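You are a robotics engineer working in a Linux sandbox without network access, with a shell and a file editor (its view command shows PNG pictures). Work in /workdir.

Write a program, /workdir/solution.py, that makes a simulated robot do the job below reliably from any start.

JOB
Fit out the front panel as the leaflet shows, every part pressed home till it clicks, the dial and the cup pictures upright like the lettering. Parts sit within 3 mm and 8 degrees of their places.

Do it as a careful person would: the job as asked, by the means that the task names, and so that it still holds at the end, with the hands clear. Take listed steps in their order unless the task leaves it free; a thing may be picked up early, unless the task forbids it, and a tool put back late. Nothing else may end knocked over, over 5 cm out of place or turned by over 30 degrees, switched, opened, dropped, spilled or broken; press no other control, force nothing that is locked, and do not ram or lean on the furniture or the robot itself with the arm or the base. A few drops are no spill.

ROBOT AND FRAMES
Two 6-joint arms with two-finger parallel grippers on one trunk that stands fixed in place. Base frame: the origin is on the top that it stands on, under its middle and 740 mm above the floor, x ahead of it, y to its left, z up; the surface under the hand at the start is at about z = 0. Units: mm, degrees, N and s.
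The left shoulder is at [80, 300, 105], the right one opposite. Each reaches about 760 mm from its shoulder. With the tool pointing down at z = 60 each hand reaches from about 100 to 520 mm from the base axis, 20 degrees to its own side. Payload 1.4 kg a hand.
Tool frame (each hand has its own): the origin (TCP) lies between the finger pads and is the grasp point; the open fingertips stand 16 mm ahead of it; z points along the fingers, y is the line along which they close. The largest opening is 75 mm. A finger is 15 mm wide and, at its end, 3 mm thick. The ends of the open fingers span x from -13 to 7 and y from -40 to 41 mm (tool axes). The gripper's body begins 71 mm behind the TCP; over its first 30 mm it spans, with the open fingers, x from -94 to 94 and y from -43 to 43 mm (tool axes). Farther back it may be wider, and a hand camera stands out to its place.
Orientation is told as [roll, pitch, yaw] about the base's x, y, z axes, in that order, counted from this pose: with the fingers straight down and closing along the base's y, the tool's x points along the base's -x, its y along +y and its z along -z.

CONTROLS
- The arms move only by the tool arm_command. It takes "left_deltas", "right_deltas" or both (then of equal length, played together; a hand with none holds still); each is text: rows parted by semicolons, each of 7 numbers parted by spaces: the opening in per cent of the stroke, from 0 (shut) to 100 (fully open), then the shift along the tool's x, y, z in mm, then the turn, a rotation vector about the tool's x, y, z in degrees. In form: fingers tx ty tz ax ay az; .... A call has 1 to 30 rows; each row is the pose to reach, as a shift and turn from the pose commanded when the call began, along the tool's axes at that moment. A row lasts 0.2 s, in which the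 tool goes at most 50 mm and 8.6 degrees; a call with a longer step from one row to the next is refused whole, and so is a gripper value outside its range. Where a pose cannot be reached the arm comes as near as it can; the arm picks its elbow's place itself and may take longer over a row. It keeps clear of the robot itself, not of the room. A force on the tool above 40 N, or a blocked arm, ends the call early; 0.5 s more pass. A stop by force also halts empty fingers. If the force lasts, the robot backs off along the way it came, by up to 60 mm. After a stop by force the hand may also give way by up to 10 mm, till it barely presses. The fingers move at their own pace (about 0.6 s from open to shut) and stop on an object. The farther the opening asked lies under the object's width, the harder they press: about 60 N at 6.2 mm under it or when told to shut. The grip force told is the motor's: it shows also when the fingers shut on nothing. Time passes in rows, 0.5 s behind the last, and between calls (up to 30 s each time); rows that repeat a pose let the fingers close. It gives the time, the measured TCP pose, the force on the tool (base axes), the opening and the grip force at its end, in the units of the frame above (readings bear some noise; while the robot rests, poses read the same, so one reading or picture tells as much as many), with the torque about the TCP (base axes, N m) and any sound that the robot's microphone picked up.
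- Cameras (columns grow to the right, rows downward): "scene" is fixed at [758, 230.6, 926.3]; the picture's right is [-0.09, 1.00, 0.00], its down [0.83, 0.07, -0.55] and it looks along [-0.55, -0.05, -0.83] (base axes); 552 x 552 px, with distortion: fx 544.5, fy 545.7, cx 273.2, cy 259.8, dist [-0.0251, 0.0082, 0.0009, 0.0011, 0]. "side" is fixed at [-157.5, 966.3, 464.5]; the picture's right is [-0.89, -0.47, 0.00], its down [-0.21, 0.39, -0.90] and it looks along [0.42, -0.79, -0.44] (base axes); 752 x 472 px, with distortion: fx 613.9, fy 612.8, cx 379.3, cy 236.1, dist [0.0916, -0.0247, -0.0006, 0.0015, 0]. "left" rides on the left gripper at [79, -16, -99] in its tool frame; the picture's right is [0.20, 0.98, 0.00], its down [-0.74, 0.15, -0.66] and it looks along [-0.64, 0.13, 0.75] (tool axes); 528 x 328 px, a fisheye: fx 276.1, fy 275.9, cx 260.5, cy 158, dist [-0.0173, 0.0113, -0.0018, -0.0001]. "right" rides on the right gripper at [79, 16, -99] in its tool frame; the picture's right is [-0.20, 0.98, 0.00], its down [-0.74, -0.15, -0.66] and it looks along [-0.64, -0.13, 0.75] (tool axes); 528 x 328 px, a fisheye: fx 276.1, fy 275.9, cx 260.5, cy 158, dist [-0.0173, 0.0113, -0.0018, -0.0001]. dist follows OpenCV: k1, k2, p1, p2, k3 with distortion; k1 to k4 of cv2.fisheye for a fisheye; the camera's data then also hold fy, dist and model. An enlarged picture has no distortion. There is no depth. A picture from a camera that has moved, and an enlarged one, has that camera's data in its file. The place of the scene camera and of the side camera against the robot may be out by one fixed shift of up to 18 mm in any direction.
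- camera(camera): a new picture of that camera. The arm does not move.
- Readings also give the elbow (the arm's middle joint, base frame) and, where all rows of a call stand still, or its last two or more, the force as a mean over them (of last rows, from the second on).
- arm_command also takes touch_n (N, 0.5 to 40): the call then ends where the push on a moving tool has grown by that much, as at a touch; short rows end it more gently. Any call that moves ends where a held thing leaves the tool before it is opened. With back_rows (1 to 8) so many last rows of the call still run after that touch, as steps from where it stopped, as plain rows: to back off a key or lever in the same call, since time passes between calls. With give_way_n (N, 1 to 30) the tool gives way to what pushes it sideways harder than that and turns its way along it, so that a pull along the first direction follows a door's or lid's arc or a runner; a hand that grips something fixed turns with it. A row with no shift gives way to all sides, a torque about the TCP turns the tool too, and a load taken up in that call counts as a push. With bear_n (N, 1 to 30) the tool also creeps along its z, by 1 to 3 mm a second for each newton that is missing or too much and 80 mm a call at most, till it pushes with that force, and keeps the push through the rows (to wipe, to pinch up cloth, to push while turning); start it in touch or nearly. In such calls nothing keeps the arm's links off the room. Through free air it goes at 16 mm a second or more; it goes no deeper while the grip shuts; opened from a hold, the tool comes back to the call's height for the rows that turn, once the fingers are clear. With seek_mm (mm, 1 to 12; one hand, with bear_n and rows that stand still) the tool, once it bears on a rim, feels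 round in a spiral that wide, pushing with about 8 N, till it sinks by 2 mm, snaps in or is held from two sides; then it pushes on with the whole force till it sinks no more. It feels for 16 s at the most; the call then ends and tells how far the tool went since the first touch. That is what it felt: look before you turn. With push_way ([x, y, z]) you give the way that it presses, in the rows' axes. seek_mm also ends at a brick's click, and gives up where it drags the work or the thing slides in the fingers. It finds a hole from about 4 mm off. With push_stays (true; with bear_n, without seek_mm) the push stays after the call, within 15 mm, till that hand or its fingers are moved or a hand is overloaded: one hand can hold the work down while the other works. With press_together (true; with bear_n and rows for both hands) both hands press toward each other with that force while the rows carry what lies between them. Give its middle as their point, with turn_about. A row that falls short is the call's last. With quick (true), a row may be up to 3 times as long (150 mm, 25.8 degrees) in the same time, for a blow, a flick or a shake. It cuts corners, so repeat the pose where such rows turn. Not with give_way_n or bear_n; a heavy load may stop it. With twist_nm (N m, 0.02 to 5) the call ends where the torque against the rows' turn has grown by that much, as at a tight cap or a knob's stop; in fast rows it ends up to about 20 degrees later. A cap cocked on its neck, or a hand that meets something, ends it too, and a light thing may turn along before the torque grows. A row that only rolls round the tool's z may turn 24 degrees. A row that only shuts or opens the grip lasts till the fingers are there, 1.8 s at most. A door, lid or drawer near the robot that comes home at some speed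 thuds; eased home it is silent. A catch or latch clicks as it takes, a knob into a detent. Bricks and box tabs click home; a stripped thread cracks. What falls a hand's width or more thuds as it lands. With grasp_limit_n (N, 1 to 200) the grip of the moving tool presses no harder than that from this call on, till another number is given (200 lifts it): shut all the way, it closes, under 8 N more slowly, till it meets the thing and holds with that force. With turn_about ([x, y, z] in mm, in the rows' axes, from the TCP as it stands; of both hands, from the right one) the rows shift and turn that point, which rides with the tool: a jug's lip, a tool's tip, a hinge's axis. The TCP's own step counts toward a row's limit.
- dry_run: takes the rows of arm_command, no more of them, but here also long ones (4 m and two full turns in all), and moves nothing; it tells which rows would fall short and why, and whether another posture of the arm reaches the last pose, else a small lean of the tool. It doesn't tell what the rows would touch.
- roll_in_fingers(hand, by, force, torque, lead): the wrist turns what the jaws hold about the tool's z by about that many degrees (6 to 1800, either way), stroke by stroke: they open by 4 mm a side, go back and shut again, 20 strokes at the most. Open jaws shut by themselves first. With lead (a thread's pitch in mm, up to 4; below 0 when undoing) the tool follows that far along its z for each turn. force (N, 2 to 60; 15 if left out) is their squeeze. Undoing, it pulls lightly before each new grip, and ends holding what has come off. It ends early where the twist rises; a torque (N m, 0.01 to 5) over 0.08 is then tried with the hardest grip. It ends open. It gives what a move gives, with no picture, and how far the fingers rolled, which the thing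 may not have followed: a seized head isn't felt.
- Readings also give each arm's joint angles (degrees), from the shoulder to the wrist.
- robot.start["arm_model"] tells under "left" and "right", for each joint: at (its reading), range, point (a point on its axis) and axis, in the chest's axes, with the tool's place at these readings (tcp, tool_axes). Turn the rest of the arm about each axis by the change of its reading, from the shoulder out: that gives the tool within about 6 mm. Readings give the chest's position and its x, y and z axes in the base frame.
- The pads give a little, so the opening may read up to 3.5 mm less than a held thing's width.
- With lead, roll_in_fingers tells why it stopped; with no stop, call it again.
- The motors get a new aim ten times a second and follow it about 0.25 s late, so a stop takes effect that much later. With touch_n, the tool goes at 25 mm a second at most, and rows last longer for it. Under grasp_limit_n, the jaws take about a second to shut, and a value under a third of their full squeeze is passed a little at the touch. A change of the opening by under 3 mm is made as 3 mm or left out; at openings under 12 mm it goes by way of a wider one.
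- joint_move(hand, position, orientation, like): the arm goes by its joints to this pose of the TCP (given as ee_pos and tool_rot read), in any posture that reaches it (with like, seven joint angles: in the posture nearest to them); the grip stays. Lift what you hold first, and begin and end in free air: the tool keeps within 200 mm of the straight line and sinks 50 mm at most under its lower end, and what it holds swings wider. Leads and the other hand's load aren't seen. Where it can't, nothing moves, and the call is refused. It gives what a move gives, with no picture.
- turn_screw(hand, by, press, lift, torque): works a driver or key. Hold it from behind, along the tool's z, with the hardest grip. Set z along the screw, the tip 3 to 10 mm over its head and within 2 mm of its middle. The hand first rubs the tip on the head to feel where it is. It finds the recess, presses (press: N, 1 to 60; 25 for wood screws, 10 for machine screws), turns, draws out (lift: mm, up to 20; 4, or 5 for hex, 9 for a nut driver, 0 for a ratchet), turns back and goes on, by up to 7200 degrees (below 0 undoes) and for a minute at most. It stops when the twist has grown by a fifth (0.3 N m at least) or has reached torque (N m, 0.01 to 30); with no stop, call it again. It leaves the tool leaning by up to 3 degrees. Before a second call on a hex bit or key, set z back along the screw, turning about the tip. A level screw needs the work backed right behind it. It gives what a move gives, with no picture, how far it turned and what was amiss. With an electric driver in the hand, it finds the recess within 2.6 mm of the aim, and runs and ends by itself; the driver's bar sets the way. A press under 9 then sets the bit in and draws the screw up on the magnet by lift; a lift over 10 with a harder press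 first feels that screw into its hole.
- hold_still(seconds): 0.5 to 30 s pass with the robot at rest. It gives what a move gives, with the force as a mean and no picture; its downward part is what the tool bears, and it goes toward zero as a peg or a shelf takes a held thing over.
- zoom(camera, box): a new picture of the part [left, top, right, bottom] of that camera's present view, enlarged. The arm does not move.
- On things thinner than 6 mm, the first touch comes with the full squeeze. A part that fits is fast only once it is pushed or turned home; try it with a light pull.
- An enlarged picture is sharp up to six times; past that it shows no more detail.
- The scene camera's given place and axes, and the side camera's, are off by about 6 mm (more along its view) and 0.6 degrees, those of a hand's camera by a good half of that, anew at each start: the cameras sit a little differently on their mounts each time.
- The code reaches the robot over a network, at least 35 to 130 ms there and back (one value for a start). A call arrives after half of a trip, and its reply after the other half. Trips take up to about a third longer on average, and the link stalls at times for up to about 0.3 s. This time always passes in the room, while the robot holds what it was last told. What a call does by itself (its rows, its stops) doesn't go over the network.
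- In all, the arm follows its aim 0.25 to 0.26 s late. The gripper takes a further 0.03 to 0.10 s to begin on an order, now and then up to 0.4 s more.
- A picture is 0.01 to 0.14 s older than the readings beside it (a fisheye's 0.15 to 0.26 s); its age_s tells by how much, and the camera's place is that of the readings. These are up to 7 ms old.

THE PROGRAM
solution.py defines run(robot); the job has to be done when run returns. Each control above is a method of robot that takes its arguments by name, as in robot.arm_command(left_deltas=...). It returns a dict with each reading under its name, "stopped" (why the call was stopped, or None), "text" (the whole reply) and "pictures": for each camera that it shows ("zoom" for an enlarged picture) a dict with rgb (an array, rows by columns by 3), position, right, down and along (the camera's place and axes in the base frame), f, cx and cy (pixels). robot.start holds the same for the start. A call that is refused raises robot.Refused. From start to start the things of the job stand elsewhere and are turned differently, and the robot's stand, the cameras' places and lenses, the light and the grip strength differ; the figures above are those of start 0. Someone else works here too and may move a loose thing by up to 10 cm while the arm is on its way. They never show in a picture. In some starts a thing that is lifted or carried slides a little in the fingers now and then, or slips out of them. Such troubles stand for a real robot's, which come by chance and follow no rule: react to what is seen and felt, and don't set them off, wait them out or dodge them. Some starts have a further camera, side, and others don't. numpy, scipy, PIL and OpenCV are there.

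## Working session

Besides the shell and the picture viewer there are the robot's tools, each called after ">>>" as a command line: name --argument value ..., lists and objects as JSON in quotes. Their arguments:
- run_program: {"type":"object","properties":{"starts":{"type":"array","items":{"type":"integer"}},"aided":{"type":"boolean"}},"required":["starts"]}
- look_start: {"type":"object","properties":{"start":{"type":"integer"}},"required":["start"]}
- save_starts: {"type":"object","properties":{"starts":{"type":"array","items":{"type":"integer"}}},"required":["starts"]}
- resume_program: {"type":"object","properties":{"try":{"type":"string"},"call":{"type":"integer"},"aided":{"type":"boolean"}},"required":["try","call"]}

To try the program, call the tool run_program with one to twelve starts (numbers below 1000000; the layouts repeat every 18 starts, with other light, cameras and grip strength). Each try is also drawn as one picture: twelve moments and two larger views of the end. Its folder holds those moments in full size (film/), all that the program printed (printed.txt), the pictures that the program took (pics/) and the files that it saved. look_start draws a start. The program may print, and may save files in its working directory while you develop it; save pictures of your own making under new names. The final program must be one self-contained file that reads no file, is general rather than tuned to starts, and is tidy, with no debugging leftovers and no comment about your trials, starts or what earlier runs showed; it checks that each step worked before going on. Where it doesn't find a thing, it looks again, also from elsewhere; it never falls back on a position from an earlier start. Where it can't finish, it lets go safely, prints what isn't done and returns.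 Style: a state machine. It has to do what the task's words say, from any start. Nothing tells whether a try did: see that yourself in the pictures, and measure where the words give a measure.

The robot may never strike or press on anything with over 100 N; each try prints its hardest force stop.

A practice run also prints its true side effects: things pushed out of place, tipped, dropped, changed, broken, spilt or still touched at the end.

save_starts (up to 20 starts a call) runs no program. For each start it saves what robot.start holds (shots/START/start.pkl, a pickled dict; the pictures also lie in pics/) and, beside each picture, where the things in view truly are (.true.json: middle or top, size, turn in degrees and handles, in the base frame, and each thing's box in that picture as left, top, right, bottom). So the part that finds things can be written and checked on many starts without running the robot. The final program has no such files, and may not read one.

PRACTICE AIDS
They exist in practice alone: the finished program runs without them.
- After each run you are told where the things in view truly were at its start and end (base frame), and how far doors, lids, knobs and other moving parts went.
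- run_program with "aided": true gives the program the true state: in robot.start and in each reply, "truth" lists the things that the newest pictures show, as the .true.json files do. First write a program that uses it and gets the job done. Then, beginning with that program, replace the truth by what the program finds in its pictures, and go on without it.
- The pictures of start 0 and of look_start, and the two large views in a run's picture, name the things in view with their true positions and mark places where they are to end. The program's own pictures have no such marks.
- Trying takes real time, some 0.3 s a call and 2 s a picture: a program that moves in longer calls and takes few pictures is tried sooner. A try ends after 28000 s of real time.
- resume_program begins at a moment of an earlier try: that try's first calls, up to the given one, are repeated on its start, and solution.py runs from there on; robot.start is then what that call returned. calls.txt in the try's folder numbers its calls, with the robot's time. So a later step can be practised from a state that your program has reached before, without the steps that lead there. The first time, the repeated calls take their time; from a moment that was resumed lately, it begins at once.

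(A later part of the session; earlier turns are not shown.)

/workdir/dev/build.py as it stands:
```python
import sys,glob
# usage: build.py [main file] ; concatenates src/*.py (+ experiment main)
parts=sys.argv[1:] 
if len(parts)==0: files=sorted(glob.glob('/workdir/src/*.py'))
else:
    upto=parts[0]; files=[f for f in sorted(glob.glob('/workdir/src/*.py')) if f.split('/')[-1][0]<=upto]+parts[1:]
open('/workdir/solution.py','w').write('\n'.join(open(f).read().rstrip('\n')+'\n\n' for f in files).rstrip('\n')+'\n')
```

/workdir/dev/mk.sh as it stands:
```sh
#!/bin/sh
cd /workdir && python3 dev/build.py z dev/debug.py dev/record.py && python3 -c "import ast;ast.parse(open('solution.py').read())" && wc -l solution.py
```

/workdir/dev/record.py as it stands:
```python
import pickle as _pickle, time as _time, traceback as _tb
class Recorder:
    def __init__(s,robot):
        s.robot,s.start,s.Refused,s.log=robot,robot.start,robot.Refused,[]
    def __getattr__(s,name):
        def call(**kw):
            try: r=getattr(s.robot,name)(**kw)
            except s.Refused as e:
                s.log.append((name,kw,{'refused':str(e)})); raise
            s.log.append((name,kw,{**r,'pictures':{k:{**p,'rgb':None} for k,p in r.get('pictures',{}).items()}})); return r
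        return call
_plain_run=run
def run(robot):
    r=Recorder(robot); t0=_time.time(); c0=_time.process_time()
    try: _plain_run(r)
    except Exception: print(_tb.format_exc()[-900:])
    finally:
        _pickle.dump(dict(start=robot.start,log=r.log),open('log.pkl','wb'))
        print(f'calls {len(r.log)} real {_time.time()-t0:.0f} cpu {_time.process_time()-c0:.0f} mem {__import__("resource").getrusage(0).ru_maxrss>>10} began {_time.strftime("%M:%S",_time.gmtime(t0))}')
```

View /workdir/pics/g.png

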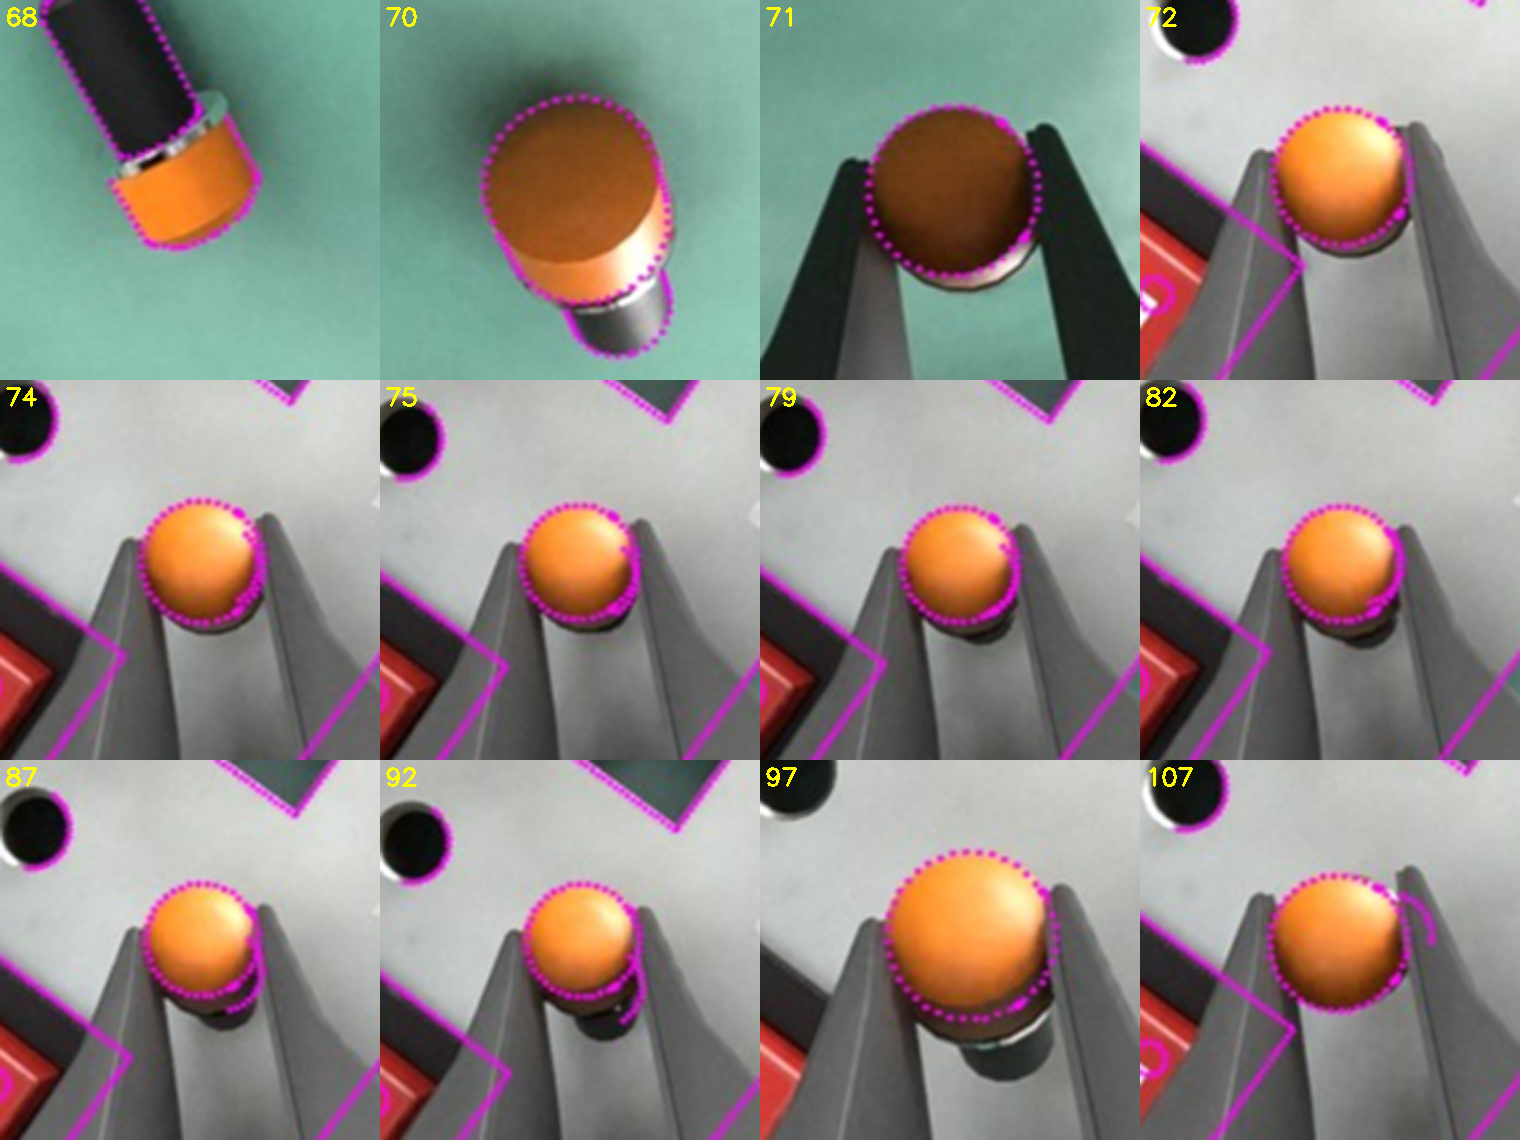

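```bash
cd /workdir && W=170 dev/lg 022_start25 "==|!!|plan|pick|hold|bare" 510 560; echo; W=150 dev/lg 022_start28 "measure|height|lower|hold|plan|rub|press|seated|==" 466 540 | sed 's/measure //; s/ cal .* v/ v/' | grep -v -E "== (align|insert)" | awk '{ if ($2=="height") printf "h%s ",$3; else if ($2=="rub") printf "rub "; else printf "\n%s ",$0}'
```

```text
517 == check green cap left t 939.80
518 == next_part green cap left t 939.80
518 == approach blue cap left t 939.80
518 pick left tilt 33.96 y -0.00 [489.4 233.6 25.9] open 34.00
520 pick left tilt 33.75 y -0.00 [489.5 236.4 25.1] open 34.00
520 == grasp blue cap left t 948.00
528 hold True s0.77 a0.70 q0.45 sh0.9 w 19.10 off [-0.3 -0.1 0.5 -0.6 -1.1 -0.5] at [3. -0.1 17.9] v86
528 == carry blue cap left t 960.70
528 plan stop tilt 42.41 [103.3 125.7 21.2] rel 0.00
528 !! NoWay no free way
528 == recover blue cap left t 960.70
530 hold True s0.76 a0.68 q0.43 sh0.9 w 19.10 off [-0.3 -0.1 0.5 -0.6 -1.2 -0.3] at [3. -0.1 17.9] v87
530 == carry blue cap left t 964.00
530 plan stop tilt 42.51 [103.3 125.7 21.1] rel 0.00
530 !! NoWay no free way
530 == recover blue cap left t 964.00
532 hold True s0.70 a0.70 q0.41 sh0.9 w 18.90 off [-0.3 -0.1 0.4 -0.6 -1.2 -0.3] at [3.1 -0.1 17.8] v88
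532 == carry blue cap left t 967.10
532 plan stop tilt 42.49 [103.3 125.7 21. ] rel 0.00
534 == look_down blue cap left t 976.50
535 hold True s0.75 a0.60 q0.38 sh0.9 w 18.90 off [-0.2 -0.2 0.4 -0.1 -0.8 -0.3] at [3.2 -0.2 17.8] v89
535 bare True
535 == set_down blue cap left t 976.50
543 == seek blue cap left t 989.90
545 == approach blue cap left t 994.30
545 pick left tilt 0.22 y 0.00 [115.7 121. 26.2] open 34.00
547 pick left tilt 0.23 y -0.00 [115.6 121.5 25.9] open 34.00
547 == grasp blue cap left t 999.90
554 hold True s0.70 a0.70 q0.41 sh0.9 w 19.10 off [0.3 0.1 -0.4 0.6 1.3 -0.1] at [3.3 0.1 16.3] v92
554 == carry blue cap left t 1010.40
554 plan seat tilt 1.18 [317. 252.6 59.1] rel 0.00
555 == align blue cap left t 1015.00


469 hold True s0.63 a0.84 q0.45 sh1.0 w 34.00 off [1.3 0.1 0.3 -0.3 6.2 0.4] at [6.8 0.1 16.3] v110 
469 == carry rocker right t 882.40 
469 plan seat tilt 50.31 [237.6 -160.7 46.2] rel 5.12 
472 p0.62/200 s0.56 a0.73 q0.35 sh1.0 foot [3.7 -1.2 40.2] rot [-1.7 -3.9 -1.5] at [6.4 -0.1 18. ] v111 
478 p0.74/201 s0.43 a0.63 q0.23 sh0.9 foot [-1.3 -1.3 25.7] rot [-0.1 1.6 0.7] at [5.7 -0.2 18.4] v112 
483 p0.75/204 s0.44 a0.62 q0.23 sh0.9 foot [-0.8 -0.2 25.3] rot [0.3 1.2 1.2] at [5.4 -0.3 18.6] v113 
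488 p0.75/204 s0.42 a0.60 q0.21 sh0.9 foot [2. -0.5 23.7] rot [0.6 -0.6 0.8] at [6.5 -0.1 18.1] v114 
493 p0.74/199 s0.46 a0.63 q0.24 sh0.9 foot [-2.1 -0.2 26.4] rot [-0.4 2.9 -0.2] at [5.1 -0.3 18.5] v115 
498 p0.75/202 s0.45 a0.63 q0.24 sh0.9 foot [2.5 -0. 23.2] rot [0.6 -3.3 0.2] at [6.3 -0.1 18.6] v116 
503 p0.72/197 s0.47 a0.62 q0.25 sh0.9 foot [-0.1 -0.6 25.6] rot [-0.2 -0.8 -0.4] at [6.4 -0.1 18.4] v117 h25.64 h15.73 rub h15.30 
507 p0.68/185 s0.45 a0.52 q0.19 sh0.8 foot [1.4 -1.2 14.7] rot [-0.5 -1. -0.4] at [6.6 -0.1 18. ] v118 h14.74 
507 lower -3.00 
509 p0.71/167 s0.45 a0.52 q0.19 sh0.8 foot [42.5 -6.1 30.6] rot [-0.5 0.3 -0.9] at [29.8 3.8 -18.6] v119 
509 == mistrust rocker right t 966.90 
511 hold False None w 34.00 off [0. 0. 0. 0. 0. 0.] at [29.8 3.8 -18.6] v120 
511 == carry rocker right t 970.40 
511 plan stop tilt 38.53 [153.6 -123.4 35.2] rel 0.00 
512 == look_down rocker right t 979.90 
513 hold False None w 34.00 off [0. 0. 0. 0. 0. 0.] at [29.8 3.8 -18.6] v121 
513 == set_down rocker right t 979.90 
521 == seek rocker right t 993.80 
523 == approach rocker right t 996.30 
525 == grasp rocker right t 998.50 
531 hold True s0.95 a0.89 q0.73 sh1.0 w 34.00 off [0.4 -0. 0. -0.2 0.3 -0. ] at [2. -0. 17.1] v124 
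531 == carry rocker right t 1007.40 
531 plan seat tilt 0.39 [237.8 -150.9 47.6] rel 4.00 
533 p0.74/249 s0.86 a0.93 q0.69 sh1.0 foot [-1.5 -2.7 42.5] rot [-0. -0.4 -0.7] at [2. -0. 16.9] v125 
537 p0.79/208 s0.79 a0.92 q0.64 sh1.0 foot [0.3 0.3 24.4] rot [-0.3 0.4 -0. ] at [2. -0. 17.1] v126 h24.40 h17.78 rub h7.53 h7.53 
```

```bash
cd /workdir && dev/mk.sh && cp solution.py runs/023_solution.py && wc -l solution.py src/*.py
```

```text
2573 solution.py
  2573 solution.py
   103 src/a_geom.py
   103 src/b_kin.py
    36 src/c_camera.py
   170 src/d_shape.py
   127 src/e_models.py
   183 src/f_fit.py
   274 src/g_arm.py
   120 src/h_parts.py
   100 src/i_terrain.py
   213 src/j_plan.py
   141 src/k_survey.py
   235 src/l_sight.py
   270 src/m_bench.py
   382 src/n_job.py
  5030 total
```

```bash
cd /workdir && cat src/n_job.py
```

```text
# --------------------------------------------------------------------------- the state machine
def backed_off(T, mm):
    """A pose of the hand lifted as steeply as it can be between its fingers."""
    return shift(*unit(EZ - T[:3, 1] * T[2, 1]) * mm) @ T


class Job:
    """Each state takes one step, checks it, and returns the next state; the last one returns None."""
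    PUSHES = (9, 15, 21, 26, 29, 32)
    HOVER, DIP = 5.0, 5.0
    TRIES_ASIDE = ((0, 0), (0, 0), (2.5, 0), (-2.5, 0), (0, 2.2), (0, -2.2), (5, 0), (-5, 0))

    def __init__(self, robot):
        self.robot, self.bench = robot, Bench(robot)
        self.part = self.arm = self.hold = self.planner = self.goal = self.seat = None
        self.release, self.tries, self.clicks, self.ending = 0.0, collections.Counter(), 0, False
        self.picked, self.shunned, self.tried = None, [], []

    def run(self):
        state = self.survey
        while state:
            try:
                state = state()
            except (Blocked, self.robot.Refused):
                state = self.recover

    def again(self, what, most):
        """Counts a try at something for the present part; tells whether it is still allowed."""
        self.tries[what] += 1
        return self.tries[what] <= most

    # ----- finding everything
    def survey(self):
        bench = self.bench
        for arm in bench.arms:
            arm.anchor()
            arm.follow([tucked(0), bench.parked(arm)])
            for azimuth in (70, 40, 10):
                if arm.find_fingers():
                    break
                arm.follow([tucked(azimuth * arm.side)])
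        for offset in (0, 15, -15):
            bench.sweep(offset)
            if bench.find_panel():
                bench.map_ground()
                for arm in bench.arms:
                    bench.calibrate(arm)
                bench.map_ground()
                return self.take_stock
        return self.finish

    def take_stock(self):
        """Finds the parts, those first that can't be taken for others."""
        parts = self.bench.parts
        for part in parts[::-1]:
            if part.pose is None:
                part.pose = self.bench.visit_spots(part, 14)
        knobs = parts[-2:]
        if all(knob.pose is not None for knob in knobs):
            ways = (knobs[0].pose - knobs[1].pose)[:3, 3], (self.bench.seat(knobs[0]) - self.bench.seat(knobs[1]))[:3, 3]
            if ways[0] @ ways[1] < 0:
                knobs[0].pose, knobs[1].pose = knobs[1].pose, knobs[0].pose
        self.bench.map_ground()
        return self.next_part

    def next_part(self):
        self.part = next((part for part in self.bench.parts if not part.home), None)
        self.tries.clear()
        self.shunned, self.tried = [], []
        for arm in self.bench.arms:
            arm.barred = []
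        return self.finish if self.part is None else self.seek if self.part.pose is None else self.approach

    def seek(self):
        """Looks for the part around its last place, then all over the bench."""
        bench, part = self.bench, self.part
        last, part.pose = part.pose, None
        if last is not None:
            part.pose = bench.look_around(part, last[:3, 3])
        while part.pose is None and self.again("sweep", 3):
            bench.sweep(17 - 11 * self.tries["sweep"] % 30)
            bench.comb(50 * self.tries["sweep"])
            bench.map_ground()
            part.pose = bench.visit_spots(part, 14 * self.tries["sweep"])
        return self.finish if part.pose is None else self.approach

    # ----- taking a part up
    def plan(self):
        bench, part = self.bench, self.part
        self.planner = Planner(part, bench.seat(part), {arm: bench.terrain(arm, part) for arm in bench.arms}, bench.free_spots(part), self.tried)

    def approach(self):
        """Brings the open hand over the part and finds it anew from there."""
        bench, part = self.bench, self.part
        if not self.again("approach", 45):
            return self.finish
        self.plan()
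        choice = self.planner.pick(part.pose, self.shunned)
        for _ in range(3):
            if choice is None:
                return self.seek if self.again("no grip", 2) else self.finish
            self.arm, self.goal, self.arm.opening = choice
            bench.travel(self.arm, self.arm.angles_for(backed_off(self.goal, LIFT)))
            found = bench.sight_again(self.arm.look(part.pose[:3, 3], 120), part)
            if found is None and self.again("unseen", 1):
                return self.seek
            part.pose = part.pose if found is None else found
            choice = self.planner.pick(part.pose, self.shunned, self.goal)
            if choice and choice[0] is self.arm and np.less(apart(choice[1], self.goal), (12, 20)).all():
                _, self.goal, self.arm.opening = choice
                return self.grasp
        return self.approach

    def grasp(self):
        arm, part = self.arm, self.part
        self.shunned.append((arm, self.goal))
        for what in ("unseen", "miss", "carry", "doubt", "press", "stuck", "spot", "slid"):
            self.tries[what] = 0
        arm.line(backed_off(self.goal, 22))
        arm.settle(backed_off(self.goal, 22), FINGERTIP, 2.0, 2)
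        arm.line(self.goal, 8.0)
        reached = np.linalg.norm(arm.settle(self.goal, FINGERTIP, 1.3, 3)[:3]) < 9
        hold, opening, part.handled = Hold(arm, part), arm.opening, True
        if reached:
            arm.grip(0)
        if not (reached and hold.firm):
            arm.grip(opening)
            arm.line(backed_off(arm.tool(), LIFT))
            return self.seek
        self.hold, self.picked, arm.load, arm.point = hold, arm.tool(), part.weight, hold.local[:3, 3]
        arm.line(raised(arm.tool(), LIFT))
        if not hold.firm:
            return self.recover
        self.shunned.pop()
        hold.see(arm.look(hold.pose[:3, 3], 120))
        return self.carry

    def carry(self):
        """Takes the part over its seat, or over a free spot where it needs another grip."""
        bench, arm, part, hold = self.bench, self.arm, self.part, self.hold
        choice = self.planner.carry(arm, inv(hold.local), hold.width, hold.trusted and not self.ending and self.again("carry", 5))
        if choice is None:
            self.shunned.append((arm, self.picked))
        kind, self.goal, self.release = choice or ("back", raised(self.picked, 1.0), 0.0)
        self.tried += [(arm, self.goal)] * (kind == "seat")
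        bench.travel(arm, arm.angles_for(raised(self.goal, part.entry + 22 if kind == "seat" else LIFT)), part, hold.local[:3, 3])
        return {"seat": self.align, "stop": self.look_down, "back": self.set_down}[kind] if hold.firm else self.recover

    def look_down(self):
        """Makes sure that the spot is bare and that the part has kept its place in the fingers."""
        bench, arm, part, hold = self.bench, self.arm, self.part, self.hold
        point = (self.goal @ hold.local)[:3, 3]
        shot = arm.look(point, 170)
        before = hold.local
        hold.see(shot)
        if not bench.bare(shot, point, [hold.screen()]) and self.again("spot", 3):
            bench.taken.append(point)
            self.plan()
            return self.carry
        return self.carry if not np.less(apart(before, hold.local), (3, 8)).all() and self.again("slid", 4) else self.set_down

    def set_down(self):
        arm = self.arm
        arm.line(raised(self.goal, 8))
        arm.line(self.goal, 4.0)
        arm.settle(self.goal, self.hold.local[:3, 3], 1.5, 2)
        self.let_go(PICK_SPARE)
        return self.finish if self.ending else self.seek

    def let_go(self, spare):
        arm, hold = self.arm, self.hold
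        self.part.pose, self.hold, arm.load = hold.pose, None, 0.0
        arm.command([arm.lead(arm.q, 0)] * 2)
        arm.grip(arm.width + spare + 1)
        arm.line(backed_off(arm.tool(), 12), 5.0)
        arm.line(raised(arm.tool(), LIFT - 12))

    # ----- fitting it
    def measure(self, learn=False):
        """Finds the seat, and the part if it is held, in one picture; tells whether both were seen."""
        bench, arm, part, hold = self.bench, self.arm, self.part, self.hold
        shot = arm.look(bench.seat(part)[:3, 3] + 10 * EZ, 170)
        screens = bench.screens(shot, part)
        seen = hold is None or hold.see(shot, [*screens, (PANEL, inv(shot.pose) @ bench.calibration.panel(), -1.0)]) and hold.sighting.readable
        fit = bench.calibration.fit(shot, screens + [hold.screen() if hold else (part.shape, inv(shot.pose) @ part.pose, 2.0)])
        if learn and not arm.load:
            bench.calibration.update(shot, fit)
        seat = shot.pose @ fit.T @ part.seat
        self.seat = seat if fit.count > 25 and fit.support > (0.45 if apart(seat, bench.seat(part))[0] < 3 else 0.6) else None
        return shot if seen and self.seat is not None else None

    def hand_for(self, height):
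        """The pose of the hand with the part at this height over its seat, and a little aside once it has missed."""
        across, (ahead, aside) = unit(self.arm.tool()[:3, 1] * (1, 1, 0)), self.TRIES_ASIDE[min(self.tries["miss"], 7)]
        return shift(*ahead * np.cross(across, EZ) + aside * across + height * EZ) @ self.part.seated(self.hold.pose, self.seat) @ inv(self.hold.local)

    def dipped(self, q, mm):
        """These angles with the part lowered by the shoulder alone, which leaves the other joints at rest."""
        return q - mm * np.eye(6)[1] / self.arm.kin.jacobian(self.arm.true_angles(q), self.hold.foot)[2, 1]

    def align(self):
        """Brings the part close over its seat, till a picture shows it in line."""
        arm, part, hold = self.arm, self.part, self.hold
        for k in range(8):
            before = hold.local
            if not self.measure(k == 0):
                return self.find_panel if self.seat is None else self.mistrust
            if not np.less(apart(before, hold.local), (3, 8)).all():
                arm.line(raised(arm.tool(), 15 * (k > 0)))
                return self.carry
            entry = arm.angles_for(self.hand_for(part.entry))
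            if np.isnan(entry).any():
                return self.mistrust
            hover = arm.tool(self.dipped(entry, -self.HOVER))
            miss = offset_from(hover @ shift(*hold.foot), arm.tool() @ shift(*hold.foot))
            if k and math.hypot(*miss[:2]) < 0.45 + 0.15 * k and abs(miss[2]) < 2.5 and np.linalg.norm(miss[3:]) < 1.8 + 0.3 * k:
                return self.insert
            if np.linalg.norm(miss[:3]) > 6:
                arm.line(hover, 8.0)
            arm.settle(hover, hold.foot, 0.45, 4, (1.0, 1.0, 0.3, 0.3, 0.3, 0.4))
        return self.insert

    def mistrust(self):
        """Lifts the part off, to look at it again and, the second time, to take it anew."""
        arm, hold = self.arm, self.hold
        arm.line(raised(arm.tool(), 25))
        hold.sighting, hold.trusted = None, self.tries["miss"] < 7 and self.again("doubt", 1)
        hold.see(arm.look(hold.pose[:3, 3], 120))
        return self.carry if hold.firm else self.recover

    def height(self):
        return (inv(self.seat) @ self.hold.pose)[2, 3]

    def insert(self):
        """Dips the part into its seat, and pushes it home if the fingers can go along that far."""
        bench, arm, part, hold = self.bench, self.arm, self.part, self.hold
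        hover, self.clicks, sunk = arm.q, bench.clicks(), max(part.entry - 5, 5.0)
        low = self.dipped(hover, self.height() - part.entry + self.DIP + 3 * (part.entry > 10))
        bench.calibration.loosen(1.5)
        arm.follow([low], 2.0)
        if self.height() > sunk:
            arm.point = hold.foot
            arm.rub(low, 3.0)
        arm.point = hold.local[:3, 3]
        inside, force = self.height() < max(sunk, 6.5), 3.0
        if inside and not self.clicked():
            arm.line(self.hand_for(max(self.release, min(4.0, self.height()))), 4.0)
            force = self.push(arm.angles_for(self.hand_for(self.release)), self.PUSHES if self.release < 2.5 and self.height() < 7 else (4,))
        arm.relax(force)
        seen = not self.clicked() and self.measure()
        if self.clicked() or inside and (not seen or self.height() < max(sunk, 4.5)):
            self.let_go(SEAT_SPARE)
            return self.check
        if seen:
            hold.lower(float(np.clip(0.7 * (self.height() - part.entry), -3, 3)))
        arm.follow([self.dipped(hover, -3.0)], 4.0)
        return self.recover if not hold.firm else self.align if self.again("miss", 7) else self.mistrust

    def push(self, q, forces):
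        """Pushes down harder step by step till something clicks; returns the last force."""
        arm, last = self.arm, 0
        for force in forces:
            if self.clicked() or last and np.linalg.norm(arm.reply[arm.hand + "_contact_force"]) + force - last > 38:
                break
            try:
                arm.press(q, force, last)
            except Blocked:
                arm.barred = []
                return 0 if arm.reply["stopped"] else last
            last = force
        return last

    def clicked(self):
        return self.bench.clicks() > self.clicks

    def check(self):
        """Looks how the part sits on the panel."""
        bench, part = self.bench, self.part
        for k in range(3):
            if k:
                self.arm = bench.view(bench.seat(part)[:3, 3], used=[(self.arm.tool() @ self.arm.mount)[:3, 3]])
            shot = self.measure()
            sighting = shot and bench.sight_seated(shot, part, self.seat)
            if sighting and sighting.readable and (sighting.good or k and sighting.fair):
                break
        else:
            return self.seek
        part.pose = sighting.pose
        beside, above, tilted, turned = part.misfit(part.pose, self.seat)
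        if beside < 3.5 and max(tilted, turned) < 8 and (self.clicked() and above < 4 or self.tries["press"] > 2 and above < 1.2):
            part.home = True
            return self.next_part
        if beside < 5 and above < part.entry - 1 and tilted < 22 and turned < 8 and self.again("press", 4):
            return self.press
        return self.approach

    def press(self):
        """Presses the part home with the shut fingers."""
        bench, part = self.bench, self.part
        top = apply(bench.seat(part), EZ * part.top)
        cost, T, arm = min(((*pressing_pose(arm, bench.terrain(arm, part), top), arm) for arm in bench.arms),
                           key=lambda x: x[0] + 2 * (x[2] is not self.arm))
        if not np.isfinite(cost):
            return self.approach
        self.arm, above, arm.opening = arm, part.misfit(part.pose, self.seat)[1], 0.0
        bench.travel(arm, arm.angles_for(raised(T, above + 22)))
        if not self.measure():
            return self.find_panel
        T = shift(*apply(self.seat, EZ * part.top) - top) @ T
        arm.line(raised(T, above + 4), 8.0)
        arm.settle(raised(T, above + 4), FINGERTIP, 0.8, 3, (1.0, 1.0, 0.3, 0.2, 0.2, 0.1))
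        arm.line(raised(T, min(above, 3.0)), 3.0)
        arm.point = FINGERTIP
        bench.calibration.loosen(1.5)
        arm.relax(self.push(arm.angles_for(T), self.PUSHES))
        arm.line(raised(T, 12), 6.0)
        arm.opening = OPEN
        arm.line(raised(T, 40))
        return self.check

    # ----- troubles
    def find_panel(self):
        """Looks for the panel again from higher up, then all round."""
        bench, arm = self.bench, self.arm
        if not self.again("panel", 8):
            return self.finish
        arm.line(raised(arm.tool(), 25))
        bench.calibration.loosen(10)
        if bench.see_panel(arm.look(bench.seat(self.part)[:3, 3], 400)):
            self.plan()
            return self.carry if self.hold else self.check
        if self.hold:
            self.hold.trusted = False
            return self.carry
        bench.sweep(0)
        return self.check if bench.find_panel() else self.finish

    def recover(self):
        """After a stop or a lost part: gets the hands into free air and goes on from what is still known."""
        bench, allowed = self.bench, self.again("trouble", 24)
        if self.tries["trouble"] > 34:
            return self.report
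        if self.hold and not self.hold.firm:
            self.part.pose, self.hold, self.arm.load = self.hold.pose, None, 0.0
        for arm in bench.arms:
            if not arm.anchored or arm is self.arm and arm.tool()[2, 3] < 100:
                arm.back_out()
        if self.ending or not allowed:
            return self.finish
        if self.part is None:
            return self.take_stock if bench.ground else self.survey
        if self.hold:
            self.hold.see(self.arm.look(self.hold.pose[:3, 3], 120))
            return self.carry if self.again("stuck", 6) else self.lay_down
        return self.seek

    def lay_down(self):
        """Where there is no way on with a part: lowers it on to what lies under it."""
        arm, pts = self.arm, apply(self.hold.pose, self.part.shape.verts)
        with contextlib.suppress(Blocked):
            arm.line(raised(arm.tool(), min(0.0, (self.planner.terrains[arm].height(pts) - pts[:, 2]).max())), 8.0)
        self.let_go(PICK_SPARE)
        return self.finish if self.ending else self.seek

    def finish(self):
        """Puts down what is held and brings the hands clear."""
        self.ending = True
        if self.hold:
            return self.carry if self.again("put away", 2) else self.lay_down
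        for arm in self.bench.arms if self.bench.ground else ():
            if np.abs(arm.q - self.bench.parked(arm)).max() > 8:
                arm.opening = OPEN
                self.bench.travel(arm, self.bench.parked(arm))
        return self.report

    def report(self):
        undone = [part.name for part in self.bench.parts if not part.home]
        print("Not fitted: " + ", ".join(undone) if undone else "All parts are fitted.")


def run(robot):
    Job(robot).run()
```

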